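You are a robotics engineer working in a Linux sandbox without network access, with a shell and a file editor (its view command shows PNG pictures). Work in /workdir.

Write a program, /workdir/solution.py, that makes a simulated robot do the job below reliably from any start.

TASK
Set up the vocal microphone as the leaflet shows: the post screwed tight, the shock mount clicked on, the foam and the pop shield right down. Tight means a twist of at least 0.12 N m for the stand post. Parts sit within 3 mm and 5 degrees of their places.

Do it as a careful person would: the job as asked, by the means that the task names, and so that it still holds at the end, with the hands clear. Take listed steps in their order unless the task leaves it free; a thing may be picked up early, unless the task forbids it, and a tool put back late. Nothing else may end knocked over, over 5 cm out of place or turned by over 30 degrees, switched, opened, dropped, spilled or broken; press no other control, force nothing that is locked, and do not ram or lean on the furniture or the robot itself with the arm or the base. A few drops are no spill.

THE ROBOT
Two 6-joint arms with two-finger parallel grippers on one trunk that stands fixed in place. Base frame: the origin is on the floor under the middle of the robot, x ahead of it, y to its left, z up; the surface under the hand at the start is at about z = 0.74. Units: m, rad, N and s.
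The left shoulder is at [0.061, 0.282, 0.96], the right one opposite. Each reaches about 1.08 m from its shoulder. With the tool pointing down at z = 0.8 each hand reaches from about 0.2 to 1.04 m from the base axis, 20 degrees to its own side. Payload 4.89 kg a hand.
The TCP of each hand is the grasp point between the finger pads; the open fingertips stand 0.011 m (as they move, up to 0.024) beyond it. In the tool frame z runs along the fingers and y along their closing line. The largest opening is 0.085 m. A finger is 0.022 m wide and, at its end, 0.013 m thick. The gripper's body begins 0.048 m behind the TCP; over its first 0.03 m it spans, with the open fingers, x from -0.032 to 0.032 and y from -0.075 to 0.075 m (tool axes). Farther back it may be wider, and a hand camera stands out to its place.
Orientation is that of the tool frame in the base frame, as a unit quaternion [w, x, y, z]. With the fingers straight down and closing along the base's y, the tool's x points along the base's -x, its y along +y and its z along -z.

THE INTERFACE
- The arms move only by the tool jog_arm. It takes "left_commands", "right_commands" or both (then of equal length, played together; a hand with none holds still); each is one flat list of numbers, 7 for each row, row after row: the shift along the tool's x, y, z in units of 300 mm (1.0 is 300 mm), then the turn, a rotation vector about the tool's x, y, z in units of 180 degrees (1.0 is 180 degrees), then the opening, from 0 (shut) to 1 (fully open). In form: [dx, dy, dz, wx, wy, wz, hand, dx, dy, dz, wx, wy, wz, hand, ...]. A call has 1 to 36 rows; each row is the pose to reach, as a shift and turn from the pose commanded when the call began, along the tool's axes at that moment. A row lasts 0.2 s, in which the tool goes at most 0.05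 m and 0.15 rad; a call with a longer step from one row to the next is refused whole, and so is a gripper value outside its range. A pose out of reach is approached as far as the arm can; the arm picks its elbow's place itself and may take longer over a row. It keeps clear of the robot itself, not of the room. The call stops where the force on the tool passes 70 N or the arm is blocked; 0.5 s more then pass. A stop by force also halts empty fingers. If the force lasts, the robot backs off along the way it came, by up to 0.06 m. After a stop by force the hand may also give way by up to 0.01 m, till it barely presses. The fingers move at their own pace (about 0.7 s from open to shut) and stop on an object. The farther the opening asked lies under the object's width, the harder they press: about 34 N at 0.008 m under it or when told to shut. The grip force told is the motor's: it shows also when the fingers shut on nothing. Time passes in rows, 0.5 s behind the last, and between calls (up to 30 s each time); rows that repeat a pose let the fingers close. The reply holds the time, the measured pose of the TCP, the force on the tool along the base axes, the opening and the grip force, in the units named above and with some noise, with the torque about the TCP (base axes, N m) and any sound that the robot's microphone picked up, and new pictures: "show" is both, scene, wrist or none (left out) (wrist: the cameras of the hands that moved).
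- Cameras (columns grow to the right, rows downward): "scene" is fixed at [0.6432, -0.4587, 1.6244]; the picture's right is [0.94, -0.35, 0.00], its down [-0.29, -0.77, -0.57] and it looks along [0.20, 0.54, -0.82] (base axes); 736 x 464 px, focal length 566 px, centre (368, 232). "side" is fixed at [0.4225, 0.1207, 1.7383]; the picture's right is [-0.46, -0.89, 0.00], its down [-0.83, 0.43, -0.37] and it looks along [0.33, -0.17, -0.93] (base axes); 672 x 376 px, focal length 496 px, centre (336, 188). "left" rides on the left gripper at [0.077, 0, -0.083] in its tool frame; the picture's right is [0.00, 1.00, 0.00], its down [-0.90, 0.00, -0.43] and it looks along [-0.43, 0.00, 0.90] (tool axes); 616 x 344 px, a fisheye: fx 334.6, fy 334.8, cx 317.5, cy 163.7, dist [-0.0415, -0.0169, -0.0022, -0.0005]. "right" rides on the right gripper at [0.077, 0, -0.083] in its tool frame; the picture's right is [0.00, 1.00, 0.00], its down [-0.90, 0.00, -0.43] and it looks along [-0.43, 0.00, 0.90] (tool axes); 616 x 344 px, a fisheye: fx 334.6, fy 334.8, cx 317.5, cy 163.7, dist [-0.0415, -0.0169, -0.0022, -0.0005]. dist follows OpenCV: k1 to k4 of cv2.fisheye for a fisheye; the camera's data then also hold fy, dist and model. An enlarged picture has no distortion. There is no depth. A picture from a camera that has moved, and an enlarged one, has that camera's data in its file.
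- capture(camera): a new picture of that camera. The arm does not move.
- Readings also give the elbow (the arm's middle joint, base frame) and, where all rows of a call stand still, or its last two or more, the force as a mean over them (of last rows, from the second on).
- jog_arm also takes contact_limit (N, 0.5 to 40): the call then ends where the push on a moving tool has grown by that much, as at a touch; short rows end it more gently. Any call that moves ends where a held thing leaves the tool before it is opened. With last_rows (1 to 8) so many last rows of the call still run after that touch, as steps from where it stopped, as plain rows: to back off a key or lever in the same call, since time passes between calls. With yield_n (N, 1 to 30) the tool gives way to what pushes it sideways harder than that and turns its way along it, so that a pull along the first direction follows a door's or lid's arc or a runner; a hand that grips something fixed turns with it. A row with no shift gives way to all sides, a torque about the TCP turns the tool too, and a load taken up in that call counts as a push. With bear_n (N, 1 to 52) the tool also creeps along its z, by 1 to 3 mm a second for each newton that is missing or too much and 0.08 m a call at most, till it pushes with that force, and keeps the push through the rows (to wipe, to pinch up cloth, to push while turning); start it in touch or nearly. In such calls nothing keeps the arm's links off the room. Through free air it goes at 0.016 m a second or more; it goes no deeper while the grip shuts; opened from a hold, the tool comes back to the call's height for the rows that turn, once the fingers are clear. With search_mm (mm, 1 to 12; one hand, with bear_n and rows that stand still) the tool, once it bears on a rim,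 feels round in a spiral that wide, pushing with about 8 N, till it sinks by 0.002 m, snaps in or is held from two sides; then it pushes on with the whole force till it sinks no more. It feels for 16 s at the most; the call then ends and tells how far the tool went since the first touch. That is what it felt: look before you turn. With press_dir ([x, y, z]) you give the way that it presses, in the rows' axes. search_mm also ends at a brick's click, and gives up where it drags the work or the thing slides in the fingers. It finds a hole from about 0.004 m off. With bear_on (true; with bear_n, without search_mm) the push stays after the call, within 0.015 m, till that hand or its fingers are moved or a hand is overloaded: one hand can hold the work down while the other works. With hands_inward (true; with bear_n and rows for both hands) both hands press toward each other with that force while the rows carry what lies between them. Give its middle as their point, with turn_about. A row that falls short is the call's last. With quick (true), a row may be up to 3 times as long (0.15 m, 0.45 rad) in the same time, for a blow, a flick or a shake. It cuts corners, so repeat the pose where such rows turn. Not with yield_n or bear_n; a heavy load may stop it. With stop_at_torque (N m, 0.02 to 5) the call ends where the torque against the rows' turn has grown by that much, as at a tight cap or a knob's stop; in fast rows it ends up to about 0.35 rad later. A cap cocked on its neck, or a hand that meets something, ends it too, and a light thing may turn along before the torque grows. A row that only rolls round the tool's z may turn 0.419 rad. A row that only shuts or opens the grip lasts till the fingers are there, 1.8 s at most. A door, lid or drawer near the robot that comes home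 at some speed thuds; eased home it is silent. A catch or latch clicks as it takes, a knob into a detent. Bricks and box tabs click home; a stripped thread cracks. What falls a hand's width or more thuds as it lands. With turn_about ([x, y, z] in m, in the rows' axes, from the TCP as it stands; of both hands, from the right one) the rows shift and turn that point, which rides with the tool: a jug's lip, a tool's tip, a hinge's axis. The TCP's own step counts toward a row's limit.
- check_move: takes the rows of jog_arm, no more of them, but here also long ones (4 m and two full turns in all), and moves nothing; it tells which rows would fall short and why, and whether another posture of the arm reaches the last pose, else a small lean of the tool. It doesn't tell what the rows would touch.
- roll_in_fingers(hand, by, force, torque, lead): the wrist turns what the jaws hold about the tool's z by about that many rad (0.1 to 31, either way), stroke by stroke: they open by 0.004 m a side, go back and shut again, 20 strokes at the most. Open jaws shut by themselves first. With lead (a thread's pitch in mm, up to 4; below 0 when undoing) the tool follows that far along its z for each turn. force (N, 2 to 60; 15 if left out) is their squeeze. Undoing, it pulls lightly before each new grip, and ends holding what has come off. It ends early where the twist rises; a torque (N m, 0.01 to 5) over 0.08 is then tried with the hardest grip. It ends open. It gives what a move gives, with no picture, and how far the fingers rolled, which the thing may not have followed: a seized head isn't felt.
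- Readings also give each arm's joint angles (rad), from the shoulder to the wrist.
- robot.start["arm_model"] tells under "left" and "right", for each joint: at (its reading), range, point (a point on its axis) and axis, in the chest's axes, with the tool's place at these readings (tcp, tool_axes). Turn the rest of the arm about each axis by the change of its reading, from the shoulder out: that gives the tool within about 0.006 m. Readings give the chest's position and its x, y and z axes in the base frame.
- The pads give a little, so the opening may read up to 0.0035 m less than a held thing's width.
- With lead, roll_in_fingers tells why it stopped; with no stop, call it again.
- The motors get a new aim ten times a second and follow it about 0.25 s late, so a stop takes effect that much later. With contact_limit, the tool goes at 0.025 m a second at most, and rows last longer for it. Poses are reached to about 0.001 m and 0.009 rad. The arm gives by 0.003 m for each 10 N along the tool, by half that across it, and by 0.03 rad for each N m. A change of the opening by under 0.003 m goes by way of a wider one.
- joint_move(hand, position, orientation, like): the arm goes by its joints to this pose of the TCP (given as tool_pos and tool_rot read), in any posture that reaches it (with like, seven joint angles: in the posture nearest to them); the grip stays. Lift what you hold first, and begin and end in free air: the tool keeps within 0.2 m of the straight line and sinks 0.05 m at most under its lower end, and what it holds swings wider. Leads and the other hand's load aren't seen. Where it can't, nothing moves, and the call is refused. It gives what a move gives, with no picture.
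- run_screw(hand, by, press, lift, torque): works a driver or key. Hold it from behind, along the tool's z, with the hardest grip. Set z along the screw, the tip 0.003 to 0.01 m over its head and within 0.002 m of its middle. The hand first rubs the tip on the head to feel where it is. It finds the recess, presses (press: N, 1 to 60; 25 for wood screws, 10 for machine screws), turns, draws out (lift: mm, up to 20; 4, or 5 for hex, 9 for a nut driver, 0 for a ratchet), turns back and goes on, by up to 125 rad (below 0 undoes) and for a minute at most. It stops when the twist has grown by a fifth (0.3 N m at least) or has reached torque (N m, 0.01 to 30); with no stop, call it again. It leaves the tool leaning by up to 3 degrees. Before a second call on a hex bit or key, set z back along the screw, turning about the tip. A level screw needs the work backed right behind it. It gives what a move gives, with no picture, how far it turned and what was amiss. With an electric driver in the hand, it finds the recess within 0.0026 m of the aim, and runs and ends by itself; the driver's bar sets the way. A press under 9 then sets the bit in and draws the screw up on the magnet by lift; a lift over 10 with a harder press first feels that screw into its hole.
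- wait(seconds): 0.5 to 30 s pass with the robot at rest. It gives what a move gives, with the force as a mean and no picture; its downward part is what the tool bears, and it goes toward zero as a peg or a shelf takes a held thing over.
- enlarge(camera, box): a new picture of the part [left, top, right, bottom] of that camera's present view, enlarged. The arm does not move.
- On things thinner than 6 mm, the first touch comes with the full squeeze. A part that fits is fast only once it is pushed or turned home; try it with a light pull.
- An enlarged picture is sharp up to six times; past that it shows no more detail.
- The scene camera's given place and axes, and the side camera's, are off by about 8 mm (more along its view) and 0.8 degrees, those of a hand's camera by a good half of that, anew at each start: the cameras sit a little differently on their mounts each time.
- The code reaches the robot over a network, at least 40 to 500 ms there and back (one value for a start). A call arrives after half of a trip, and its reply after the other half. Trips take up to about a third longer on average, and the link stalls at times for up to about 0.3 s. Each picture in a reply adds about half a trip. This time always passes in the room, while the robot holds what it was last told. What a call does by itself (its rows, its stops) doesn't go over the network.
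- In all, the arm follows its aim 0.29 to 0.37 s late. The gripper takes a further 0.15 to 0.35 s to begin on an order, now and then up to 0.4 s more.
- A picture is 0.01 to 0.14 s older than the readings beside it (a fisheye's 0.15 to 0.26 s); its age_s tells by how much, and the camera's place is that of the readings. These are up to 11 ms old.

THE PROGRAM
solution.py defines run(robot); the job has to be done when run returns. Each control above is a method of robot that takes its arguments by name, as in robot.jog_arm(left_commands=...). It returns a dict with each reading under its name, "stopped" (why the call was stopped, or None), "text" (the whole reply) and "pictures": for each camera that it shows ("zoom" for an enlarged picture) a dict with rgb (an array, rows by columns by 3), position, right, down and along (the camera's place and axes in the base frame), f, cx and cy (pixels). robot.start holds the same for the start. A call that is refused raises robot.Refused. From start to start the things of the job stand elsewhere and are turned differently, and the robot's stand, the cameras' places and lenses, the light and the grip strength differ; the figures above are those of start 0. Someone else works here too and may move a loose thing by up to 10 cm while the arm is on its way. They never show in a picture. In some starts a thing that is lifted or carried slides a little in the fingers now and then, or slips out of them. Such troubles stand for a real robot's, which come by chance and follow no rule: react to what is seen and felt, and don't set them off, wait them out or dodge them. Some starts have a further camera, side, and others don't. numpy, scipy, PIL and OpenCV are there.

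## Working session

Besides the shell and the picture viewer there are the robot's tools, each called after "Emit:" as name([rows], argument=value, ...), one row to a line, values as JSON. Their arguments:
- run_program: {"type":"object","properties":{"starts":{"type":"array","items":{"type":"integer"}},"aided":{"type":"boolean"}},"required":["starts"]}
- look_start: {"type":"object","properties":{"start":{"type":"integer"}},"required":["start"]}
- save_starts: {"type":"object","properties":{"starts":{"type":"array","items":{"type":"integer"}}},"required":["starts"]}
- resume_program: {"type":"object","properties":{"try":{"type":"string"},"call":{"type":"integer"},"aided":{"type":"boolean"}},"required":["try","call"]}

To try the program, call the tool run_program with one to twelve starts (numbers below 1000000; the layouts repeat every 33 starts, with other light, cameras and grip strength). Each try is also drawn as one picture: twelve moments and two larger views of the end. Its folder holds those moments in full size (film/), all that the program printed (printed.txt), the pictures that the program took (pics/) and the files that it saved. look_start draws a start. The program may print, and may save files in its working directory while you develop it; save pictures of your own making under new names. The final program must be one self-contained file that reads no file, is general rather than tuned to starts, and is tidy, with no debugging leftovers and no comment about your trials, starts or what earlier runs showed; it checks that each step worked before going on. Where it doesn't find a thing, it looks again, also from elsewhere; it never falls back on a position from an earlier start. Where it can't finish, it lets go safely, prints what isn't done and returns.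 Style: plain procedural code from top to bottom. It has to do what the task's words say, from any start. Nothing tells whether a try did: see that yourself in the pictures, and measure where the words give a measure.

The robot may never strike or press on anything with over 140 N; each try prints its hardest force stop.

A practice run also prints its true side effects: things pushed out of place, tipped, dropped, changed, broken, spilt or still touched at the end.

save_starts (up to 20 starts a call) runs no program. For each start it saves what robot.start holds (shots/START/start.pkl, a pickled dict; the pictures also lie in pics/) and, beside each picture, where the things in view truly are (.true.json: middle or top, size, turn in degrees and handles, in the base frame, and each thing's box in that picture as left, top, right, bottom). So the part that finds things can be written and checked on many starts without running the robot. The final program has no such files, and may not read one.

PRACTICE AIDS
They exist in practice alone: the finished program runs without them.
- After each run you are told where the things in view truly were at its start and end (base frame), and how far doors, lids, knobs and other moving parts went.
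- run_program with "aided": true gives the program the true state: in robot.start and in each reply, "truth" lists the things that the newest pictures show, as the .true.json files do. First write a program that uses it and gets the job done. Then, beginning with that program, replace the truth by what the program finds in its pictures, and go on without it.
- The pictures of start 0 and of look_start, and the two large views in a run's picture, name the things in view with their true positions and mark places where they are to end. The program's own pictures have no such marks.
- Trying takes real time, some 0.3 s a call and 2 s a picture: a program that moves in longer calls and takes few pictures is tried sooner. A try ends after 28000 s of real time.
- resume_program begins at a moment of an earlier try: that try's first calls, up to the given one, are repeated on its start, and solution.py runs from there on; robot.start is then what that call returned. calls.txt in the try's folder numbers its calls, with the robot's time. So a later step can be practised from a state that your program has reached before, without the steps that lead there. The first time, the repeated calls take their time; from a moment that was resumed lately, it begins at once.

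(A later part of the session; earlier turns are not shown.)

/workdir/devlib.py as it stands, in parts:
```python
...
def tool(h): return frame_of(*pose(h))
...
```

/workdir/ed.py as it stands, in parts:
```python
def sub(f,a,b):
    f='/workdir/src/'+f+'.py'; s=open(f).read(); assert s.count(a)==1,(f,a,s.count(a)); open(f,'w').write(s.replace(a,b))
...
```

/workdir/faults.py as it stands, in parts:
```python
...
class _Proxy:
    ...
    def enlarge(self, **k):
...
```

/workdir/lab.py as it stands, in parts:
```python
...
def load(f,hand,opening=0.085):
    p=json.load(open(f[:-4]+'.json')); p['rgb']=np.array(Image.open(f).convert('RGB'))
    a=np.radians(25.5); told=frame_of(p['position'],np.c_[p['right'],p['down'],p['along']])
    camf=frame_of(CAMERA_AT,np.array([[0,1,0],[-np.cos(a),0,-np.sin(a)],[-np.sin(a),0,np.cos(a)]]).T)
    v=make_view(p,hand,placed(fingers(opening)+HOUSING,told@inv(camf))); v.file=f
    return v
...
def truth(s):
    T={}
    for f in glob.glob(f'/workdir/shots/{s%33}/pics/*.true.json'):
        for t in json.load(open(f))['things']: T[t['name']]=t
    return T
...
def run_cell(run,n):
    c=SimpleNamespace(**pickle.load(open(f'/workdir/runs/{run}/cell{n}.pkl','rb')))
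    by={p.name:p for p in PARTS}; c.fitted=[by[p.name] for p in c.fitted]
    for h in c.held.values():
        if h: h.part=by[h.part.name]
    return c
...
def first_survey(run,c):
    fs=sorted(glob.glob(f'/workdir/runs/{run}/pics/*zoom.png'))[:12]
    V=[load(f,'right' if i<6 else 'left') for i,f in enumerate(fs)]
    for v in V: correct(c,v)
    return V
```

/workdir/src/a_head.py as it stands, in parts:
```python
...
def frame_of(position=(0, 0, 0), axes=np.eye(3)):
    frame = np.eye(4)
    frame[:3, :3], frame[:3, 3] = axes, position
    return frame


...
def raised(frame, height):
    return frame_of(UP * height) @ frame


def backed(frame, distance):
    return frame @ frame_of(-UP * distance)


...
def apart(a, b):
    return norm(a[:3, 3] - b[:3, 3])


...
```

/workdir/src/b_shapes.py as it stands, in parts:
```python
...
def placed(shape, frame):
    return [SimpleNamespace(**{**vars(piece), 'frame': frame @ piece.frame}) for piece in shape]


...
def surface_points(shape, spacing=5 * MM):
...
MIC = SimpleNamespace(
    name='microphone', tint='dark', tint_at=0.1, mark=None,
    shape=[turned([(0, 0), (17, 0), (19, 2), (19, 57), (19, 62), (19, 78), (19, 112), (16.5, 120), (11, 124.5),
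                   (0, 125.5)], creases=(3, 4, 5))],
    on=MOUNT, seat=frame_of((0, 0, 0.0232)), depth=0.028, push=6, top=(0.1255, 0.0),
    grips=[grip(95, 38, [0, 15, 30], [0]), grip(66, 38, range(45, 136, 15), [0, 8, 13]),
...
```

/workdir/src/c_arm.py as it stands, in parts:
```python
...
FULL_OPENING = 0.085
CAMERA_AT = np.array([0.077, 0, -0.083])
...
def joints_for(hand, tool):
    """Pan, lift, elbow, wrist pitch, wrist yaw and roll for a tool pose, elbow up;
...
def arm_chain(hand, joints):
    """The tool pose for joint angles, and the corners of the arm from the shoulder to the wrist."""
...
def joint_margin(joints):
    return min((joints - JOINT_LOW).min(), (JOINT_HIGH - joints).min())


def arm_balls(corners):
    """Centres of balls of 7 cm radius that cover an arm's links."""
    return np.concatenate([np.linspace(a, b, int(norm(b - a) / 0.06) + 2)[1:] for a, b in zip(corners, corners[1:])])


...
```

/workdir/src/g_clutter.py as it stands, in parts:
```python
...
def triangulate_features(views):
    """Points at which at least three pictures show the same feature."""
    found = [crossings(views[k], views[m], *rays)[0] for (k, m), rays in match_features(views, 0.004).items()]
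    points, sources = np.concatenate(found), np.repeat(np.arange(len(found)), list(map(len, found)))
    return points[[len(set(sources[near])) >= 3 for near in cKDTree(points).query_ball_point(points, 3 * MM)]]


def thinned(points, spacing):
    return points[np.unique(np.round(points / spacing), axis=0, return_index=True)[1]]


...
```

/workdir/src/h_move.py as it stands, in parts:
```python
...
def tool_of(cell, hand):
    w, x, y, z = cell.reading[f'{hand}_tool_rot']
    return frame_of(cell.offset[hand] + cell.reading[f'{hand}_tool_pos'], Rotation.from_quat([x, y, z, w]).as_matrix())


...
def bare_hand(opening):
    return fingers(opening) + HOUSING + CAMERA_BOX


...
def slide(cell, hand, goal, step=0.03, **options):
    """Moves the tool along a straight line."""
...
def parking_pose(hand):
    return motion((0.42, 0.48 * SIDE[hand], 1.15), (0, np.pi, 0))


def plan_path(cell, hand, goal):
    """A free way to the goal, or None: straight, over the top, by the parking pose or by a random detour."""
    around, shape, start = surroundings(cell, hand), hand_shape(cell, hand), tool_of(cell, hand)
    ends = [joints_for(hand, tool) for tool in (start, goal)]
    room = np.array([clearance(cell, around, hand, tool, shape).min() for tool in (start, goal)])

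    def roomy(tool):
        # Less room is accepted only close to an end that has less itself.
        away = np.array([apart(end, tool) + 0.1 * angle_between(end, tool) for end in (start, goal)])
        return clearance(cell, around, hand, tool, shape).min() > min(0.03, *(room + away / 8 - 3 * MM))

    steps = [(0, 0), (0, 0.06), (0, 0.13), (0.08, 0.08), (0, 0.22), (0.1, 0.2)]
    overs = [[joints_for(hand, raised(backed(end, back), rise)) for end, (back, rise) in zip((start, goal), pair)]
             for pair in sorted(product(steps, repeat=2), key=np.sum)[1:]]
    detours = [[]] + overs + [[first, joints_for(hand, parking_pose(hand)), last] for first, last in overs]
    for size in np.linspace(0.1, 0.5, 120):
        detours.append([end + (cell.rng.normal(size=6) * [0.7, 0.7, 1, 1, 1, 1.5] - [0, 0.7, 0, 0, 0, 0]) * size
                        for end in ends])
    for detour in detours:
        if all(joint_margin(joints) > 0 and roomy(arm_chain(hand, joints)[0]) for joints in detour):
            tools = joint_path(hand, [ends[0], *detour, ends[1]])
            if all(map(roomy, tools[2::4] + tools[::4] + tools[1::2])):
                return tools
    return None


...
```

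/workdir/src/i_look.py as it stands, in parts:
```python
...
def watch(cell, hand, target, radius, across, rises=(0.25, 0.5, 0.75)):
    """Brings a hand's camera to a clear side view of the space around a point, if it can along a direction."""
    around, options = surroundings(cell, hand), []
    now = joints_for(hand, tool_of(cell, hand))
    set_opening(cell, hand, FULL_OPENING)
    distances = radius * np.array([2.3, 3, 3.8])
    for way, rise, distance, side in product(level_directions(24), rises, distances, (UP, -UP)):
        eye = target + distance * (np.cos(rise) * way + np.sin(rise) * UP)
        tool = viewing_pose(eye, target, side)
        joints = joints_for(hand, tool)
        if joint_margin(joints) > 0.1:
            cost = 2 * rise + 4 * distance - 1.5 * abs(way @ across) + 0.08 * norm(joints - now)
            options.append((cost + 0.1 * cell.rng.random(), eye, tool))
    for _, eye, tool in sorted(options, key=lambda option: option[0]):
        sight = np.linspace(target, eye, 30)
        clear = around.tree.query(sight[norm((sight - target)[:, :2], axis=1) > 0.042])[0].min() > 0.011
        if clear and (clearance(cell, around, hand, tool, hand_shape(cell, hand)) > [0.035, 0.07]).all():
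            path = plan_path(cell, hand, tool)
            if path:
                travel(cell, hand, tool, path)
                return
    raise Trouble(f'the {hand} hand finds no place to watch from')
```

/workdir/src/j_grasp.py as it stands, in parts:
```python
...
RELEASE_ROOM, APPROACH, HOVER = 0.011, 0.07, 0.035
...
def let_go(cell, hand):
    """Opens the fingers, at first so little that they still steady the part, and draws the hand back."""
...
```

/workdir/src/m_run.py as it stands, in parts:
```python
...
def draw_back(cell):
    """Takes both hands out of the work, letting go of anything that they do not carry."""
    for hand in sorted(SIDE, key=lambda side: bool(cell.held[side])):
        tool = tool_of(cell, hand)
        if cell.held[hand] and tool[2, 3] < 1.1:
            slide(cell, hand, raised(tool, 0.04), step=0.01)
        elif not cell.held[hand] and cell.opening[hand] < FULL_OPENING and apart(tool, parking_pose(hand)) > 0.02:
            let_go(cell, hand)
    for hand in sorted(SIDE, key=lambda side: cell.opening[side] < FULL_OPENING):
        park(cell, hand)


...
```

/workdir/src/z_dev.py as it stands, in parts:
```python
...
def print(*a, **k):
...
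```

```bash
cd /workdir && cat > t_park.py <<'E'
exec(open('lab.py').read())
a=np.radians(25.5)
camf=frame_of(CAMERA_AT,np.array([[0,1,0],[-np.cos(a),0,-np.sin(a)],[-np.sin(a),0,np.cos(a)]]).T)
import os
for k in (324,325):
    im=Image.open(f'runs/045_start538557/pics/{k}_zoom.png'); print(im.size)
p=json.load(open('runs/045_start538557/pics/324_zoom.json'))
print(p)
print(sorted(os.listdir('runs/045_start538557/pics'))[-30:])
E
python t_park.py; grep -n "def make_view" -A25 src/d_see.py; ls runs/045_start538557/pics | grep -v zoom
```

```text
(616, 616)
(616, 616)
{'position': [0.6938, 0.0442, 1.1149], 'right': [0.9934, -0.1136, -0.015], 'down': [-0.1021, -0.8191, -0.5646], 'along': [0.0519, 0.5624, -0.8252], 'f': 524.2, 'cx': 306.7, 'cy': 254.0, 'age_s': 0.228}
['271_zoom.json', '271_zoom.png', '276_zoom.json', '276_zoom.png', '283_zoom.json', '283_zoom.png', '284_zoom.json', '284_zoom.png', '286_zoom.json', '286_zoom.png', '287_zoom.json', '287_zoom.png', '296_zoom.json', '296_zoom.png', '297_zoom.json', '297_zoom.png', '302_zoom.json', '302_zoom.png', '311_zoom.json', '311_zoom.png', '312_zoom.json', '312_zoom.png', '315_zoom.json', '315_zoom.png', '316_zoom.json', '316_zoom.png', '324_zoom.json', '324_zoom.png', '325_zoom.json', '325_zoom.png']
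4:def make_view(picture, hand, blockers):
5-    """A hand camera's picture with its pose as told, and a mask of where the robot's hands don't cover it."""
6-    axes = Rotation.from_matrix(np.c_[picture['right'], picture['down'], picture['along']]).as_matrix()
7-    told, rgb = frame_of(picture['position'], axes), np.asarray(picture['rgb'], np.uint8)
8-    view = SimpleNamespace(hand=hand, told=told, frame=told, focal=picture['f'], blockers=blockers, rgb=rgb,
9-                           centre=np.array([picture['cx'], picture['cy']]) - 0.5,
10-                           tone=np.log(rgb.astype(np.float32) + 20), mask=np.ones(rgb.shape[:2], np.float32))
11-    for corners in (corners_of([piece]) for piece in blockers):
12-        if to_local(told, corners)[:, 2].min() > 0.01:
13-            cv2.fillConvexPoly(view.mask, cv2.convexHull(project(view, corners).astype(np.int32)), 0)
14-    view.mask = cv2.erode(view.mask, np.ones((9, 9), np.uint8))
15-    return view
16-
17-
18-def project(view, points):
19-    local = to_local(view.frame, points)
20-    return (view.centre + view.focal * local[..., :2] / np.maximum(local[..., 2:], 1e-3)).astype(np.float32)
21-
22-
23-def in_picture(view, pixels, border=2):
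24-    return ((pixels > border) & (pixels < np.array(view.rgb.shape[1::-1]) - 1 - border)).all(-1)
25-
26-
27-def sample(image, pixels):
28-    flat = pixels.reshape(-1, 2)
29-    padded = np.resize(flat, (len(flat) // 4096 + 1, 4096, 2))
000_left.json
000_left.png
000_right.json
000_right.png
000_scene.json
000_scene.png
000_side.json
000_side.png
```

```bash
cd /workdir && cat > t_park.py <<'E'
exec(open('lab.py').read())
a=np.radians(25.5)
camf=frame_of(CAMERA_AT,np.array([[0,1,0],[-np.cos(a),0,-np.sin(a)],[-np.sin(a),0,np.cos(a)]]).T)
for k,h in ((315,'left'),(324,'left'),(325,'right')):
    p=json.load(open(f'runs/045_start538557/pics/{k}_zoom.json'))
    told=frame_of(p['position'],Rotation.from_matrix(np.c_[p['right'],p['down'],p['along']]).as_matrix())
    t=told@inv(camf)
    print(k,t)
    for b in (-0.07,0,0.07):
        j=joints_for(h,backed(t,b)); print(b,j,joint_margin(j))
E
python t_park.py
```

```text
315 [[ 0.067  0.993  0.092  0.7  ]
 [ 0.492 -0.113  0.863  0.135]
 [ 0.868 -0.012 -0.496  0.993]
 [ 0.     0.     0.     1.   ]]
-0.07 [-0.43   0.765  1.171  1.428  0.604  0.991] 0.15385202556044114
0 [-0.504  0.826  0.947  1.178  0.643  0.882] 0.1929415403283779
0.07 [-0.574  0.941  0.632  0.905  0.684  0.792] 0.23388139506474775
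324 [[ 0.07   0.993  0.091  0.696]
 [ 0.497 -0.114  0.86   0.077]
 [ 0.865 -0.015 -0.502  1.007]
 [ 0.     0.     0.     1.   ]]
-0.07 [-0.5    0.839  0.98   1.234  0.646  0.896] 0.19583888948367384
0 [-0.569  0.94   0.686  0.97   0.686  0.805] 0.23608836786386428
0.07 [-0.633  1.238  0.     0.523  0.727  0.728] -0.3
325 [[-0.438 -0.498  0.748  0.475]
 [-0.253  0.867  0.429  0.035]
 [-0.862 -0.002 -0.506  1.011]
 [ 0.     0.     0.     1.   ]]
-0.07 [0.644 0.468 2.092 3.596 1.677 0.061] 0.4076964541901509
0 [0.663 0.292 2.232 3.56  1.693 0.07 ] 0.2683420794658944
0.07 [0.688 0.096 2.347 3.477 1.715 0.083] 0.15337626700770546
```

```bash
cd /workdir && cat ed.py && grep -n "clearance(" src/*.py && cat runs/045_start901934/printed.txt && cat src/a_head.py src/b_shapes.py
```

```text
def sub(f,a,b):
    f='/workdir/src/'+f+'.py'; s=open(f).read(); assert s.count(a)==1,(f,a,s.count(a)); open(f,'w').write(s.replace(a,b))
def between(f,a,b,new):
    f='/workdir/src/'+f+'.py'; s=open(f).read(); i=s.index(a); j=s.index(b,i) if b else len(s); open(f,'w').write(s[:i]+new+s[j:])
src/h_move.py:44:def clearance(cell, around, hand, tool, shape):
src/h_move.py:135:    room = np.array([clearance(cell, around, hand, tool, shape).min() for tool in (start, goal)])
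src/h_move.py:140:        return clearance(cell, around, hand, tool, shape).min() > min(0.03, *(room + away / 8 - 3 * MM))
src/i_look.py:154:        if clear and (clearance(cell, around, hand, tool, hand_shape(cell, hand)) > [0.035, 0.07]).all():
src/j_grasp.py:32:            gaps = np.minimum(gaps, clearance(cell, around, hand, tool, shape))
src/j_grasp.py:224:        if cdist(*balls).min() > 0.2 and all(clearance(cell, around, hand, backed(pose @ tools[hand], back),
src/k_mate.py:167:    free = [clearance(cell, around, hand, tool @ spun(angle), bare_hand(opening))[0] > 0.01 for angle in angles]
The post is on.
The shock mount is on.
Trouble: the right hand falls short of its goal: stopped in row 16 (right hand): the force on the tool changed by as much as was asked; the commanded pose now lies on the row's line, as far along as the tool got
The microphone is on.
The foam is on.
The pop shield is on.
"""Sets up the vocal microphone: post, shock mount, microphone, foam and pop shield.

The hand cameras are calibrated on the grid of the work board, and the parts are found by
matching their shapes to the pictures. For each part one hand works while the other watches.
"""
from itertools import combinations, product
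from types import SimpleNamespace

import cv2
import numpy as np
from numpy.linalg import inv, norm
from scipy import ndimage
from scipy.spatial import cKDTree
from scipy.spatial.distance import cdist
from scipy.spatial.transform import Rotation

MM = 0.001
DEGREE = np.pi / 180
UP = np.array([0.0, 0.0, 1.0])
TABLE_TOP, BOARD_TOP = 0.740, 0.752
BOARD_HALF = np.array([0.175, 0.180])
GRID_PITCH = 0.05
WORK_LOW, WORK_HIGH = np.array([0.46, -0.48]), np.array([1.10, 0.54])


class Trouble(Exception):
    """A step did not go as planned."""


# ---------------------------------------------------------------- frames

def unit(v):
    return v / np.maximum(norm(v, axis=-1, keepdims=True), 1e-12)


def frame_of(position=(0, 0, 0), axes=np.eye(3)):
    frame = np.eye(4)
    frame[:3, :3], frame[:3, 3] = axes, position
    return frame


def motion(shift=(0, 0, 0), turn=(0, 0, 0)):
    return frame_of(shift, cv2.Rodrigues(np.array(turn, float))[0])


def spun(angle):
    return motion(turn=UP * angle)


def raised(frame, height):
    return frame_of(UP * height) @ frame


def backed(frame, distance):
    return frame @ frame_of(-UP * distance)


def turn_of(frame):
    return Rotation.from_matrix(frame[:3, :3]).as_rotvec()


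def apart(a, b):
    return norm(a[:3, 3] - b[:3, 3])


def angle_between(a, b):
    return norm(turn_of(inv(a) @ b))


def tilt_of(frame):
    return np.arccos(np.clip(frame[2, 2], -1, 1))


def along_axis(position, axis):
    """A frame with the given z axis, whose x axis points as far up as it can."""
    x = UP - axis * axis[2] if abs(axis[2]) < 0.9999 else np.array([1.0, 0, 0]) - axis * axis[0]
    return frame_of(position, np.c_[unit(x), np.cross(axis, unit(x)), axis])


def to_world(frame, points):
    return points @ frame[:3, :3].T + frame[:3, 3]


def to_local(frame, points):
    return (points - frame[:3, 3]) @ frame[:3, :3]


def lattice(*ranges):
    return np.stack(np.meshgrid(*ranges, indexing='ij'), -1)


def directions(count):
    """Directions spread evenly over the sphere."""
    z = 1 - 2 * (np.arange(count) + 0.5) / count
    angle = np.arange(count) * np.pi * (3 - np.sqrt(5))
    return np.c_[np.sqrt(1 - z * z) * np.cos(angle), np.sqrt(1 - z * z) * np.sin(angle), z]


def level_directions(count):
    angle = np.arange(count) * 2 * np.pi / count
    return np.c_[np.cos(angle), np.sin(angle), 0 * angle]

# ---------------------------------------------------------------- shapes

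def turned(outline, creases=(), frame=np.eye(4)):
    """A solid of revolution from its (radius, height) outline in mm, bottom first.
    The corners numbered in creases show as lines."""
    outline = np.array(outline, float)
    radius, low, high = outline[:, 0].max(), outline[:, 1].min(), outline[:, 1].max()
    section = np.float32(np.r_[outline, outline[::-1] * [-1, 1]])
    depth = [[-cv2.pointPolygonTest(section, (r, z), True) for r in np.arange(radius + 30)]
             for z in np.arange(low - 30, high + 30)]
    return SimpleNamespace(outline=outline * MM, creases=creases, depth=np.array(depth) * MM,
                           low=(low - 30) * MM, frame=frame, middle=UP * (low + high) / 2 * MM,
                           half=np.array([radius, radius, (high - low) / 2]) * MM)


def block(middle, size):
    """A box, in mm."""
    return SimpleNamespace(outline=None, frame=frame_of(np.array(middle) * MM), middle=np.zeros(3),
                           half=np.array(size) * MM / 2)


def placed(shape, frame):
    return [SimpleNamespace(**{**vars(piece), 'frame': frame @ piece.frame}) for piece in shape]


def corners_of(shape):
    corners = []
    for piece in shape:
        if piece.outline is None:
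            corners.append(to_world(piece.frame, lattice(*[(-1, 1)] * 3).reshape(-1, 3) * piece.half))
        else:
            rings = piece.outline[:, :1, None] * level_directions(16) + piece.outline[:, 1:, None] * UP
            corners.append(to_world(piece.frame, rings.reshape(-1, 3)))
    return np.concatenate(corners)


def distance_to(shape, points):
    """The signed distance from each point to the surface of a list of pieces."""
    result = np.ones(points.shape[:-1])
    for piece in shape:
        local = to_local(piece.frame, points)
        if piece.outline is None:
            over = np.abs(local) - piece.half
            gap = norm(np.maximum(over, 0), axis=-1) + np.minimum(over.max(-1), 0)
        else:
            row, col = (local[..., 2] - piece.low) / MM, np.hypot(local[..., 0], local[..., 1]) / MM
            i, j = np.clip(row, 0, len(piece.depth) - 1), np.minimum(col, piece.depth.shape[1] - 1)
            gap = ndimage.map_coordinates(piece.depth, [i, j], order=1) + np.hypot(row - i, col - j) * MM
        result = np.minimum(result, gap)
    return result


def surface_points(shape, spacing=5 * MM):
    points = [np.zeros((0, 3))]
    for piece in shape:
        grid = lattice(*(np.linspace(-h, h, int(2 * h / spacing) + 2) for h in piece.half)).reshape(-1, 3)
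        grid = to_world(piece.frame, grid + piece.middle)
        points.append(grid[np.abs(distance_to([piece], grid)) <= spacing / 2])
    return np.concatenate(points)


def ray_gap(shape, points, eye, start=1.5 * MM):
    """How closely the line from each point to the eye passes the shape; below zero it runs through it."""
    sight, length = unit(eye - points), norm(eye - points, axis=1)
    gap = np.ones(len(points))
    for piece in shape:
        radius, offset = norm(piece.half) + 3 * MM, to_world(piece.frame, piece.middle) - points
        nearest = (offset * sight).sum(1)
        near = (norm(offset - sight * nearest[:, None], axis=1) < radius) & (nearest + radius > start)
        if near.any():
            first = np.maximum(nearest[near] - radius, start)
            steps = np.linspace(first, np.minimum(nearest[near] + radius, length[near]), 32)
            samples = points[near] + sight[near] * steps[..., None]
            gap[near] = np.minimum(gap[near], distance_to([piece], samples).min(0))
    return gap


def line_points(a, b, spacing):
    count = max(1, round(norm(b - a) / spacing))
    return a + np.outer((np.arange(count) + 0.5) / count, b - a), np.tile(unit(b - a), (count, 1))


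def piece_lines(piece, eye, spacing):
    """Points and tangents of the lines that a piece may show to the eye, in its own frame."""
    if piece.outline is None:
        corners = np.unique(lattice(*[(-1, 1)] * 3).reshape(-1, 3) * piece.half + 0.0, axis=0)
        return [line_points(a, b, spacing) for a, b in combinations(corners, 2) if (a != b).sum() == 1]
    outline, lines = piece.outline, []
    normals = unit(np.diff(outline, axis=0)[:, ::-1] * [1, -1])
    bearing = np.arctan2(eye[1], eye[0])
    # A face of the outline looks at the eye where slope * cos(angle) exceeds its level.
    slope, level = normals[:, 0] * np.hypot(*eye[:2]), (normals * (outline[:-1] - [0, eye[2]])).sum(1)
    for k, (radius, height) in enumerate(outline[:-1]):
        if abs(level[k]) < slope[k]:
            for angle in bearing + np.arccos(level[k] / slope[k]) * np.array([-1, 1]):
                a, b = (np.array([r * np.cos(angle), r * np.sin(angle), z]) for r, z in outline[k:k + 2])
                lines.append(line_points(a, b, spacing))
        if radius > 0:
            angles = np.linspace(0, 2 * np.pi, max(12, round(2 * np.pi * radius / spacing)), endpoint=False)
            before, after = (slope[face] * np.cos(angles) > level[face] for face in (k - 1, k))
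            angles = bearing + angles[before | after if k in piece.creases else before != after]
            c, s = np.cos(angles), np.sin(angles)
            lines.append((np.c_[radius * c, radius * s, height + 0 * c], np.c_[-s, c, 0 * c]))
    return lines


def visible_edges(shape, eye, spacing):
    """The edge points of a shape that the eye sees, and their normals across the line of sight."""
    points, tangents = [], []
    for piece in shape:
        for p, t in piece_lines(piece, to_local(piece.frame, eye), spacing):
            points.append(to_world(piece.frame, p))
            tangents.append(t @ piece.frame[:3, :3].T)
    points = np.concatenate(points)
    across = np.cross(np.concatenate(tangents), unit(eye - points))
    seen = (norm(across, axis=1) > 0.15) & (ray_gap(shape, points, eye) > -0.3 * MM)
    return points[seen], unit(across[seen])


# ---------------------------------------------------------------- the parts
#
# tint, tint_at: the kind of surface a part shows, and at what height. mark: a piece that tells its spin.
# on, seat: what it goes on, and where. depth: how far it slides to get there. push: the force for that.
# top: the height at which fingertips press it home, and their opening.

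def grip(height, width, pitches, stand_offs, facing=0, cost=0):
    """A way to hold a part: across its axis at a height, the tool pitched from straight down that axis."""
    return SimpleNamespace(height=height * MM, width=width * MM, pitches=np.array(pitches) * DEGREE,
                           stand_offs=np.array(stand_offs) * MM, facing=facing * DEGREE, cost=cost)


BASE = SimpleNamespace(
    name='base', tint='dark', tint_at=0.012, on=None,
    shape=[turned([(0, 0), (70, 0), (70, 8), (68, 10.5), (55, 14), (35, 18.5), (14, 21), (4.6, 21), (4.6, 32),
                   (3.8, 33), (0, 33)], creases=(9,)),
           block((-57, 0, 24.9), (15.5, 23, 17.8)), block((-57, 0, 33.8), (5.8, 11.8, 0))],
    mark=turned([(0, 16), (9.5, 16), (9.5, 34), (0, 34)], creases=(2,), frame=frame_of((-0.057, 0, 0))))
POST = SimpleNamespace(
    name='post', tint='metal', tint_at=0.038, mark=None,
    shape=[turned([(0, 0), (11, 0), (11, 16), (8, 19), (8, 60), (4.9, 60), (4.9, 74.5), (3.6, 76), (0, 76)],
                  creases=(4,))],
    on=BASE, seat=frame_of((0, 0, 0.021)), depth=0.012, push=6, top=None,
    grips=[grip(46, 16, [0], [0]), grip(42, 16, range(30, 136, 15), [0, 8, 16, 19], cost=1),
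           grip(31, 16, [75, 90, 105], [16, 19], cost=2), grip(8, 22, [75, 90, 105], [16, 19], cost=3),
           grip(68, 9.8, [0, 30, 90], [17, 20], cost=4)])
MOUNT = SimpleNamespace(
    name='shock mount', tint='dark', tint_at=0.035, mark=None,
    shape=[turned([(0, 0), (12, 0), (12, 18), (23, 21), (23, 31), (29.5, 31), (29.5, 43), (23, 43), (23, 52),
                   (19.5, 52), (19.5, 24), (0, 24)])],
    on=POST, seat=frame_of((0, 0, 0.06)), depth=0.016, push=18, top=(0.052, 0.03),
    grips=[grip(37, 59, range(0, 181, 15), [2, 9])])
MIC = SimpleNamespace(
    name='microphone', tint='dark', tint_at=0.1, mark=None,
    shape=[turned([(0, 0), (17, 0), (19, 2), (19, 57), (19, 62), (19, 78), (19, 112), (16.5, 120), (11, 124.5),
                   (0, 125.5)], creases=(3, 4, 5))],
    on=MOUNT, seat=frame_of((0, 0, 0.0232)), depth=0.028, push=6, top=(0.1255, 0.0),
    grips=[grip(95, 38, [0, 15, 30], [0]), grip(66, 38, range(45, 136, 15), [0, 8, 13]),
           *(grip(height, 38, range(45, 136, 15), [0, 8, 13], cost=2) for height in (98, 40, 15))])
FOAM = SimpleNamespace(
    name='foam', tint='orange', tint_at=0.035, mark=None,
    shape=[turned([(0, 55), (19.5, 55), (19.5, 0), (28, 0), (28, 55.5), (26.3, 61.5), (21, 66), (11, 68.3), (0, 69)],
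                  creases=(2,))],
    on=MIC, seat=frame_of((0, 0, 0.071)), depth=0.055, push=6, top=(0.069, 0.0),
    grips=[grip(38, 56, range(0, 181, 15), [2, 9])])
NECK = turned([(0, 60), (3, 60), (3, 144), (0, 144)])
SHIELD = SimpleNamespace(
    name='pop shield', tint='dark', tint_at=0.0, mark=NECK,
    shape=[turned([(0, -1), (35, -1), (35, -4), (40, -4), (40, 4), (35, 4), (35, 1), (0, 1)],
                  frame=motion((0, 0, 0.184), (0, np.pi / 2, 0))),
           NECK, block((0, 0, 41.8), (12.6, 15.4, 39.4)), block((0, 0, 11), (4, 11, 22))],
    on=BASE, seat=frame_of((-0.057, 0, 0.016)), depth=0.018, push=6, top=None,
    grips=[grip(184, 8, range(0, 91, 15), [35], facing=90), grip(46, 16, [60, 75, 90], [8, 21], cost=3),
           grip(46, 13.5, [60, 75, 90], [8, 19], facing=90, cost=3),
           *(grip(height, 6, [90], [15, 21], cost=6) for height in (80, 105, 130))])
SHIELD_HOLDER = [block((0, 0, 10.5), (26, 32, 21))]
PARTS = [BASE, SHIELD, FOAM, MIC, MOUNT, POST]
STEPS = [POST, MOUNT, MIC, FOAM, SHIELD]
```

View /workdir/runs/045_start901934/film.png

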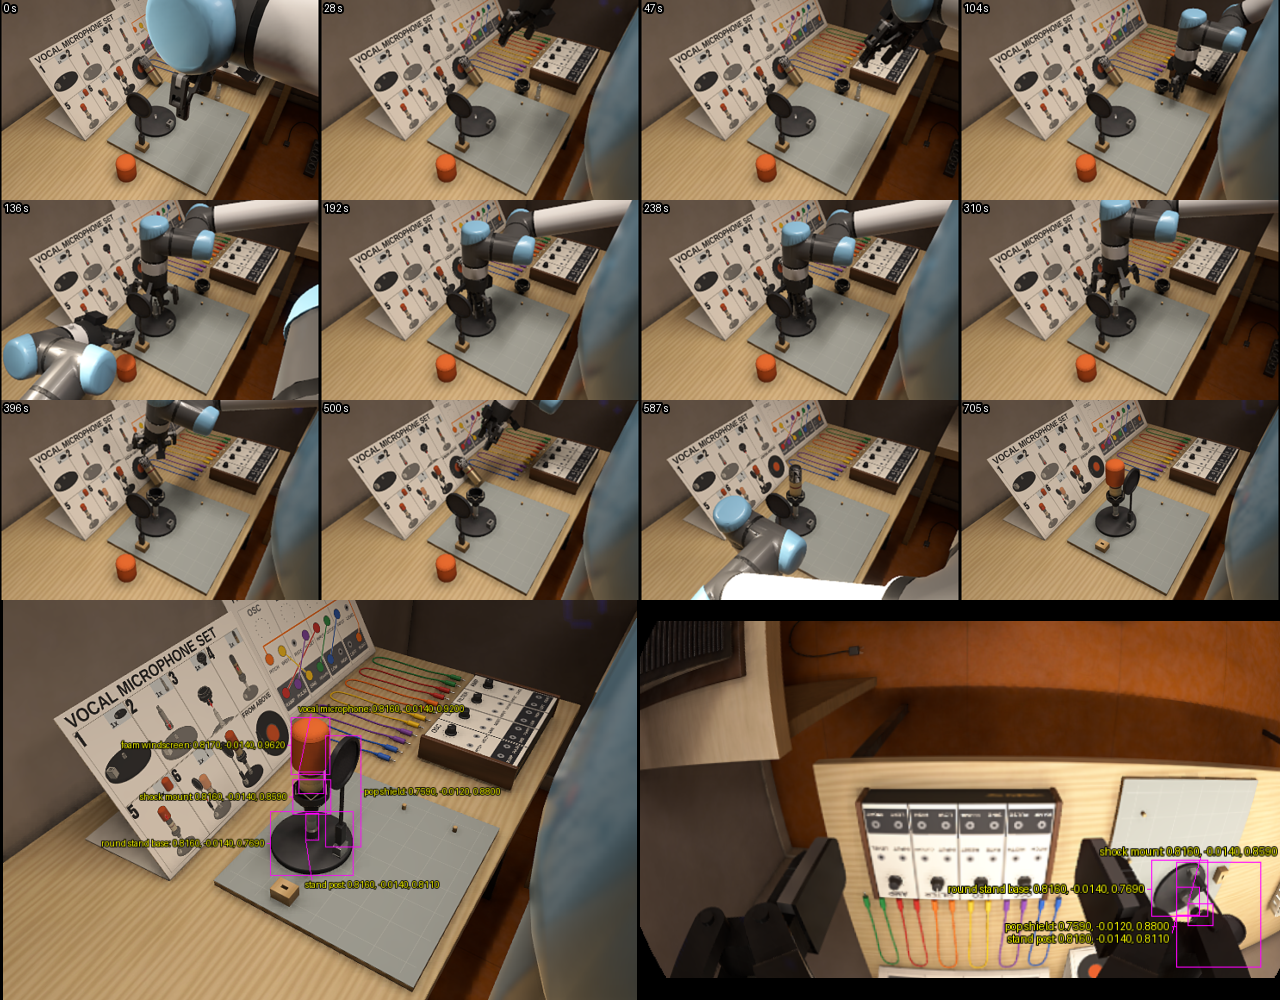

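```bash
cd /workdir && ls runs/045_start901934/film; awk '$2>370 && $2<415' runs/045_start901934/calls.txt; ls runs | grep -E "start242$"; cat runs/*_start242/log.txt | sed -n 1,200p | grep -n -i -B8 -A8 "falls short"; python - <<'E'
from PIL import Image
im=Image.open('/workdir/runs/045_start901934/film/08_396s.png'); print(im.size)
w,h=im.size
im.crop((int(w*0.3),0,int(w*0.7),int(h*0.55))).resize((int(w*0.4*4),int(h*0.55*4)),Image.LANCZOS).save('/workdir/v/a.png')
E
```

```text
00_0s.png
01_28s.png
02_47s.png
03_104s.png
04_136s.png
05_192s.png
06_238s.png
07_310s.png
08_396s.png
09_500s.png
10_587s.png
11_705s.png
137 372.9 s jog_arm
138 374.7 s jog_arm
139 378.0 s jog_arm
140 378.2 s enlarge
141 379.6 s jog_arm
142 382.1 s jog_arm
143 382.2 s enlarge
144 383.6 s jog_arm
145 387.9 s jog_arm
146 388.1 s enlarge
147 396.3 s jog_arm
148 401.1 s jog_arm
149 401.2 s enlarge
150 405.5 s jog_arm
151 407.1 s jog_arm
152 409.2 s jog_arm
153 414.6 s jog_arm
039_start242
36-   reach [-0.5  0.3 -0.2] [ 7. -2. -1.]
37-[ 503  367] pushed [ 0.  -0.1 -0.3] [-0.9, -0.9, 12.9] 1 None
38-[ 513  377]  stack [-0.1  0.2  0. ] 0.82 423 inspect shock mount [ 0.1 -0.2  0.1] 0.0 0.85
39-[ 514  377] The shock mount is on.
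40-[ 532  403] examined microphone [ 0.9217 -0.2016  0.7515] 43 0.86 505
41-[ 541  403] grasp microphone right cost 2.24 pitch 60 [ 0.  0. 66.] 58
42-[ 548  418] close microphone [ 0.7  0.9 -0.7] 0.89 167
43-   reach [ -3.  -12.6  16.3] [-2. 12. -6.]
44:[ 549  422] Trouble: the right hand falls short of its goal: stopped in row 13 (right hand): the force on the tool changed by as much as was asked; the commanded pose now lies on the row's line, as far along as the tool got
45-[ 621  501] found base (array([ 0.8175, -0.0137,  0.752 ]), 0) 0.77 2736
46-[ 622  501] found pop shield (array([0.79  , 0.1019, 0.752 ]), 2) 0.86 2320
47-[ 623  501] found foam (array([0.7787, 0.1961, 0.74  ]), 0) 0.98 822
48-[ 628  501] found microphone (array([ 0.9222, -0.2018,  0.7519]), 44) 0.76 1207
49-[ 669  530] examined microphone [ 0.9223 -0.2015  0.752 ] 45 0.88 498
50-[ 673  530] grasp microphone right cost 2.52 pitch 60 [ 0.  0. 66.] 58
51-[ 682  542] close microphone [-0.2  0.7 -0.8] 0.87 169
52-   reach [-1.1  0.2 -0.7] [-1.  5.  1.]
(640, 400)
```

View /workdir/v/a.png

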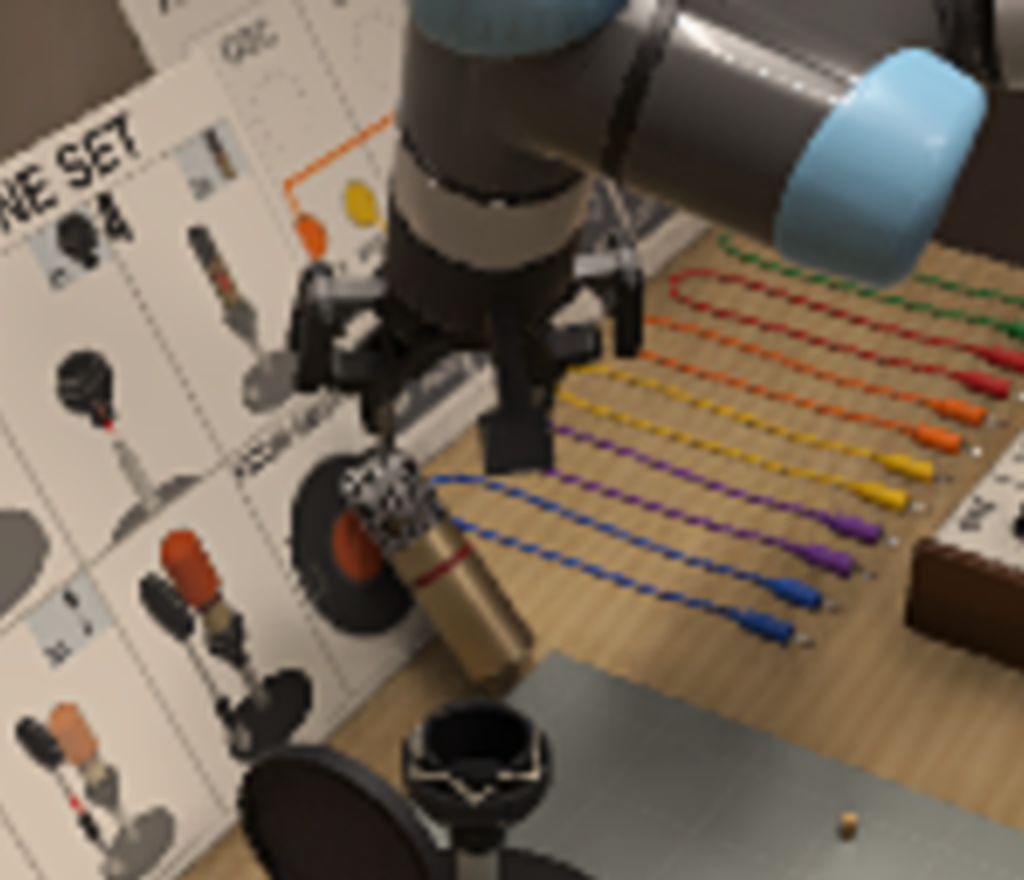

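```bash
cd /workdir && python - <<'E'
from ed import *
sub('h_move','''    joints = joints_for(hand, tool)
    if joint_margin(joints) < 0:
        return np.array([-1.0, -1.0])
    balls, pieces = arm_balls(arm_chain(hand, joints)[1]), placed(shape, tool)
''','''    balls, pieces = arm_balls(arm_chain(hand, joints_for(hand, tool))[1]), placed(shape, tool)
''')
sub('h_move','''    ends = [joints_for(hand, tool) for tool in (start, goal)]
    room''','''    ends = [joints_for(hand, tool) for tool in (start, goal)]
    if joint_margin(ends[1]) < 0:
        return None
    room''')
sub('m_run','''        tool = tool_of(cell, hand)
        if cell.held[hand] and tool[2, 3] < 1.1:
            slide(cell, hand, raised(tool, 0.04), step=0.01)
        elif not cell.held[hand] and cell.opening[hand] < FULL_OPENING and apart(tool, parking_pose(hand)) > 0.02:
            let_go(cell, hand)
''','''        tool = tool_of(cell, hand)
        if cell.held[hand]:
            if tool[2, 3] < 1.1:
                slide(cell, hand, raised(tool, 0.04), step=0.01)
        elif cell.opening[hand] < FULL_OPENING and apart(tool, parking_pose(hand)) > 0.02:
            if joint_margin(joints_for(hand, backed(tool, APPROACH))) > 0:
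                let_go(cell, hand)
''')
E
cat > solution.py <<'E'
import numpy as np
from PIL import Image
def run(robot):
    s=robot.start
    print({k:v for k,v in s.items() if k in('right_tool_pos','right_tool_rot','right_wrist_force','right_ft_torque','right_opening','stopped')})
    print(s['text'][:900])
    r=robot.wait(seconds=1); print(r['right_wrist_force'],r['right_ft_torque'])
    robot.enlarge(camera='scene',box=[230,40,390,200])
    robot.capture(camera='right')
    try: robot.capture(camera='side')
    except Exception as e: print(e)
    for k in range(10):
        r=robot.jog_arm(right_commands=[0,0,0.002/0.3,0,0,0,0.058/0.085]*3)
        print(k,r['right_tool_pos'],r['right_wrist_force'],r['right_ft_torque'])
        if np.linalg.norm(r['right_wrist_force'])>5: break
    robot.enlarge(camera='scene',box=[230,40,390,200])
    robot.capture(camera='right')
E
```

```text
(no output)
```

Emit:
resume_program(try="045_start901934", call=150)

```text
start 901934: the program ran to its end; ended at 421 s after 16 calls; force stops 0; side effects: vocal sheet is still touched; picture: runs/046_start901934/film.png
truly, at the start (base frame, m): round stand base middle [0.817, -0.013, 0.769], turned -2.0 degrees; vocal microphone middle [0.965, -0.202, 0.797], turned -164.0 degrees; foam windscreen middle [0.778, 0.197, 0.774], turned 15.0 degrees; pop shield middle [0.79, 0.104, 0.864], turned -89.0 degrees; stand post middle [0.69, -0.244, 0.778], turned 30.0 degrees; shock mount middle [0.758, -0.25, 0.766], turned 139.0 degrees; synthesiser tuning knob middle [0.725, -0.387, 0.803], turned to -0.0 degrees (shut -135.0, open 135.0); synthesiser speed knob middle [0.725, -0.459, 0.803], turned to -0.0 degrees (shut -135.0, open 135.0); synthesiser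 brightness knob middle [0.725, -0.531, 0.803], turned to -0.0 degrees (shut -135.0, open 135.0); desk synthesiser middle [0.673, -0.495, 0.769], turned -90.0 degrees; blue patch plug middle [0.826, -0.303, 0.746], turned -90.0 degrees; blue patch plug middle [0.826, -0.337, 0.746], turned -90.0 degrees; purple patch plug middle [0.826, -0.373, 0.746], turned -90.0 degrees; purple patch plug middle [0.826, -0.407, 0.746], turned -90.0 degrees; yellow patch plug middle [0.826, -0.443, 0.746], turned -90.0 degrees; yellow patch plug middle [0.826, -0.477, 0.746], turned -90.0 degrees
truly, at the end (base frame, m): round stand base middle [0.816, -0.014, 0.769], turned -2.0 degrees; vocal microphone middle [0.973, -0.201, 0.791], turned -162.0 degrees; foam windscreen middle [0.778, 0.197, 0.774], turned 15.0 degrees; pop shield middle [0.79, 0.106, 0.864], turned -90.0 degrees; stand post middle [0.816, -0.014, 0.811], turned 34.0 degrees; shock mount middle [0.816, -0.014, 0.859], turned -87.0 degrees; blue patch lead middle [0.954, -0.32, 0.743]; blue patch plug middle [0.826, -0.303, 0.746], turned -90.0 degrees; microphone leaflet middle [1.076, -0.032, 0.873], turned -87.0 degrees; purple patch lead middle [0.954, -0.39, 0.743]; blue patch plug middle [0.826, -0.337, 0.746], turned -90.0 degrees; purple patch plug middle [0.826, -0.373, 0.746], turned -90.0 degrees; purple patch plug middle [0.826, -0.407, 0.746], turned -90.0 degrees; yellow patch lead middle [0.953, -0.46, 0.743]; microphone work board middle [0.731, -0.043, 0.757], turned -90.0 degrees; yellow patch plug middle [0.826, -0.443, 0.746], turned -90.0 degrees
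truly, parts that move: synthesiser tuning knob turns from -135 (shut) to 135 (open) degrees: -0 at the start, -0 to -0 on the way, -0 at the end; synthesiser speed knob turns from -135 (shut) to 135 (open) degrees: -0 at the start, -0 to -0 on the way, -0 at the end; synthesiser brightness knob turns from -135 (shut) to 135 (open) degrees: -0 at the start, -0 to -0 on the way, -0 at the end
{'stopped': None, 'right_tool_pos': [0.9621, -0.2059, 0.7993], 'right_tool_rot': [0.151, -0.213, 0.919, 0.295], 'right_wrist_force': [-0.7, 0.6, -0.3], 'right_ft_torque': [-0.02, 0.0, 0.02], 'right_opening': 0.0582}
time_s: 404.0
left_tool_pos: [0.4233, 0.4814, 1.1548]
left_tool_rot: [-0.005, 0.003, 1.0, 0.0]
left_wrist_force: [0.5, 0.0, 0.3]
left_mean force: [-0.03, -0.37, 0.18]
left_ft_torque: [-0.01, 0.02, -0.01]
left_opening: 0.0851
left_grip_force: 0.0
left_joint angles: [-0.536, -0.346, 0.0, 1.82, 1.466, 1.576, -0.541]
left_elbow: [-0.0616, 0.3399, 1.358]
right_tool_pos: [0.9621, -0.2059, 0.7993]
right_tool_rot: [0.151, -0.213, 0.919, 0.295]
right_wrist_force: [-0.7, 0.6, -0.3]
right_mean force: [-0.41, -0.35, 0.66]
right_ft_torque: [-0.02, 0.0, 0.02]
right_opening: 0.0582
right_grip_force: 0.1
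right_joint angles: [-0.077, 1.187, 0.0, 0.761, 2.08, 0.908, -0.487]
right_elbow: [0.4513, -0.4427, 1.1197]
right joints allow a turn about the tool's z of: [3.491, -2.443]
chest position: [0.0, -0.0001, 0.96]
chest axes: [[1.0, 0.0, 0.0], [0.0, 1.0, 0.0], [0.0, 0.0, 1.0]]
[-0.6, 0.0, 0.7] [-0.01, 0.0, -0.04]
0 [0.9622, -0.2045, 0.7982] [-1.3, -0.5, 1.5] [0.0, -0.03, -0.03]
1 [0.9624, -0.2036, 0.7966] [-1.7, -1.6, 2.2] [-0.06, -0.04, -0.06]
2 [0.9626, -0.2024, 0.7949] [-1.3, -0.6, 0.8] [-0.02, 0.04, -0.04]
3 [0.9626, -0.2011, 0.7935] [-0.5, 0.4, 0.7] [-0.03, -0.02, -0.01]
4 [0.963, -0.1998, 0.7924] [0.4, -0.4, 0.8] [0.0, 0.0, 0.02]
5 [0.9634, -0.1983, 0.7906] [0.4, 0.0, -0.7] [-0.01, -0.02, -0.04]
6 [0.9639, -0.197, 0.7893] [-0.7, 0.4, -0.2] [0.01, 0.03, -0.04]
7 [0.9639, -0.1961, 0.787] [-0.7, 0.0, 0.3] [0.0, 0.0, 0.01]
8 [0.9642, -0.1949, 0.7861] [-1.2, 0.0, 1.6] [-0.04, -0.05, -0.02]
9 [0.9643, -0.1934, 0.7838] [-0.4, 0.8, -0.3] [-0.01, 0.02, -0.01]
```

```bash
cd /workdir && ls runs/046_start901934/pics; python - <<'E'
from PIL import Image
import glob
fs=[f for f in sorted(glob.glob('/workdir/runs/046_start901934/pics/*.png'))][-5:]
print(fs)
W=Image.new('RGB',(1300,1000))
pos=[(0,0),(650,0),(650,350),(0,500),(650,680)]
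for f,p in zip(fs,pos):
    im=Image.open(f); im.thumbnail((640,500) if p[0]==0 else (620,330)); W.paste(im,p)
W.save('/workdir/v/a.png')
E
```

```text
183_zoom.json
183_zoom.png
184_right.json
184_right.png
185_side.json
185_side.png
197_zoom.json
197_zoom.png
198_right.json
198_right.png
['/workdir/runs/046_start901934/pics/183_zoom.png', '/workdir/runs/046_start901934/pics/184_right.png', '/workdir/runs/046_start901934/pics/185_side.png', '/workdir/runs/046_start901934/pics/197_zoom.png', '/workdir/runs/046_start901934/pics/198_right.png']
```

View /workdir/v/a.png

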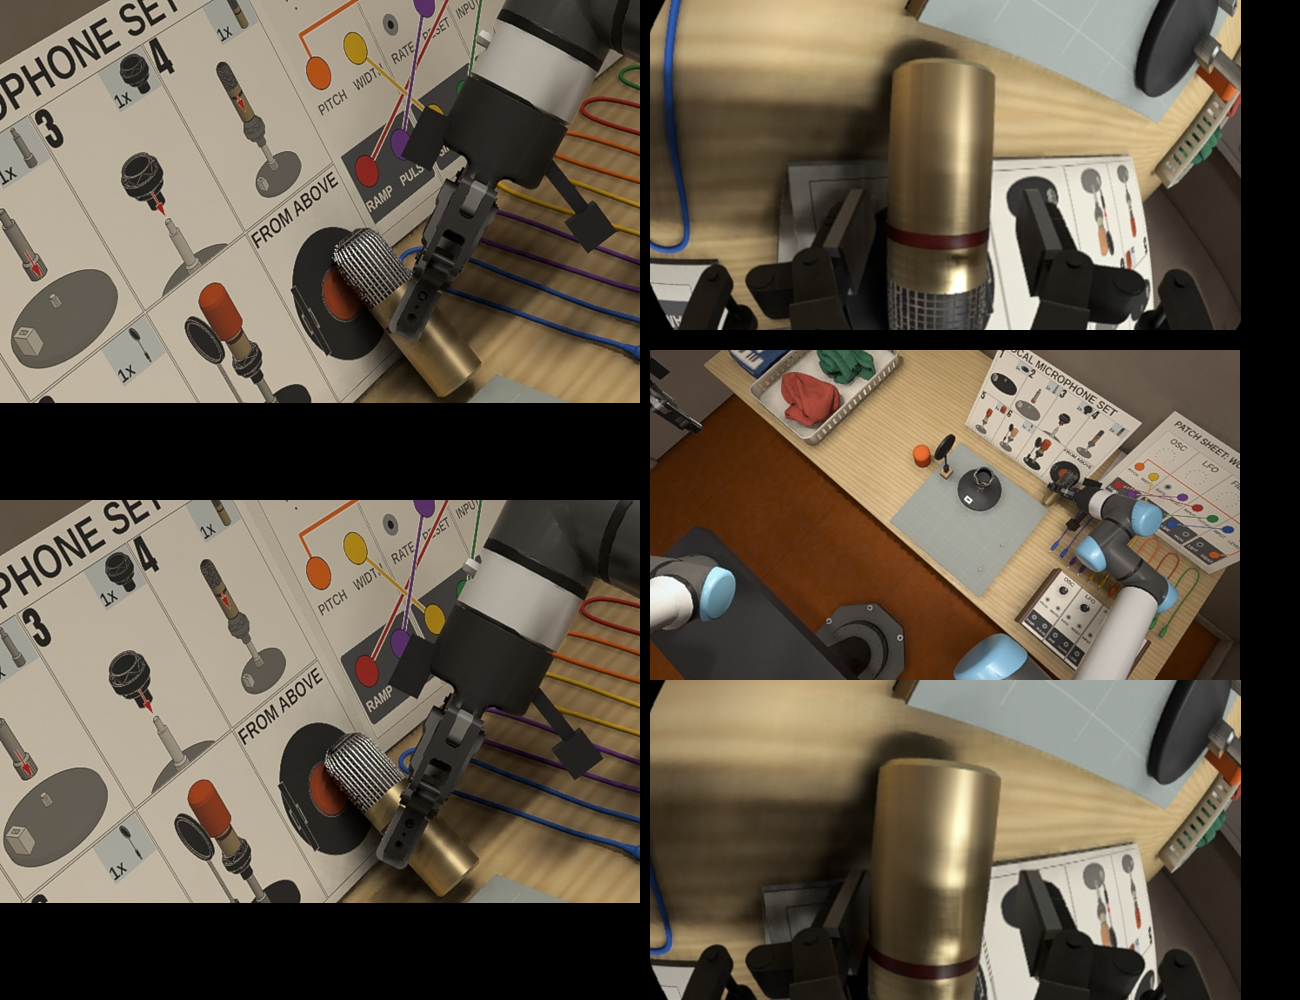

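```bash
cd /workdir && cat > t_leaf.py <<'E'
exec(open('lab.py').read())
import os
print([f for f in os.listdir('runs/039_start242') if 'cell' in f])
T=truth(11)
for k,t in T.items():
    if 'leaf' in k or 'sheet' in k: print(t)
for n in range(1,8):
    try: c=run_cell('039_start242',n)
    except Exception: break
    print(n,[p.name for p in c.fitted],c.reading['right_tool_pos'])
c=run_cell('039_start242',3)
tool=tool_of(c,'right'); print(tool)
V=first_survey('039_start242',c)
P=thinned(triangulate_features(V),0.008)
pickle.dump((P,c.clutter),open('/tmp/P.pkl','wb'))
import matplotlib; matplotlib.use('Agg'); import matplotlib.pyplot as plt
f,ax=plt.subplots(1,3,figsize=(16,7))
H=surface_points(placed(bare_hand(0.058),backed(tool,-0.021)),0.004); M=surface_points(placed(MIC.shape,c.poses[MIC.name]))
for a,(i,j) in zip(ax,[(1,0),(0,2),(1,2)]):
    for Q,col,s in((c.clutter,'y',4),(P,'b',6),(M,'g',2),(H,'r',1)):
        Q=Q[(Q[:,0]>0.9)&(Q[:,0]<1.12)&(Q[:,1]>-0.3)&(Q[:,1]<-0.1)&(Q[:,2]<0.95)]
        a.scatter(Q[:,i],Q[:,j],s=s,c=col)
    a.set_aspect('equal'); a.grid()
plt.tight_layout(); plt.savefig('v/a.png',dpi=80)
E
python t_leaf.py
```

```text
['cell6.pkl', 'cell1.pkl', 'cell5.pkl', 'cell4.pkl', 'cell2.pkl', 'cell3.pkl']
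1 ['post'] [0.8168, -0.0132, 0.8765]
2 ['post', 'shock mount'] [0.8019, -0.0253, 0.9336]
3 ['post', 'shock mount'] [0.9638, -0.2142, 0.8162]
4 ['post', 'shock mount', 'microphone'] [0.7431, -0.0302, 0.9531]
5 ['post', 'shock mount', 'microphone', 'foam'] [0.7276, -0.1678, 1.0911]
6 ['post', 'shock mount', 'microphone', 'foam', 'pop shield'] [0.7591, -0.0109, 1.0629]
[[-0.856 -0.5    0.132  0.964]
 [-0.328  0.723  0.608 -0.215]
 [-0.399  0.477 -0.783  0.816]
 [ 0.     0.     0.     1.   ]]Traceback (most recent call last):
  File "/workdir/t_leaf.py", line 16, in <module>
    import matplotlib; matplotlib.use('Agg'); import matplotlib.pyplot as plt
    ^^^^^^^^^^^^^^^^^
ModuleNotFoundError: No module named 'matplotlib'
```

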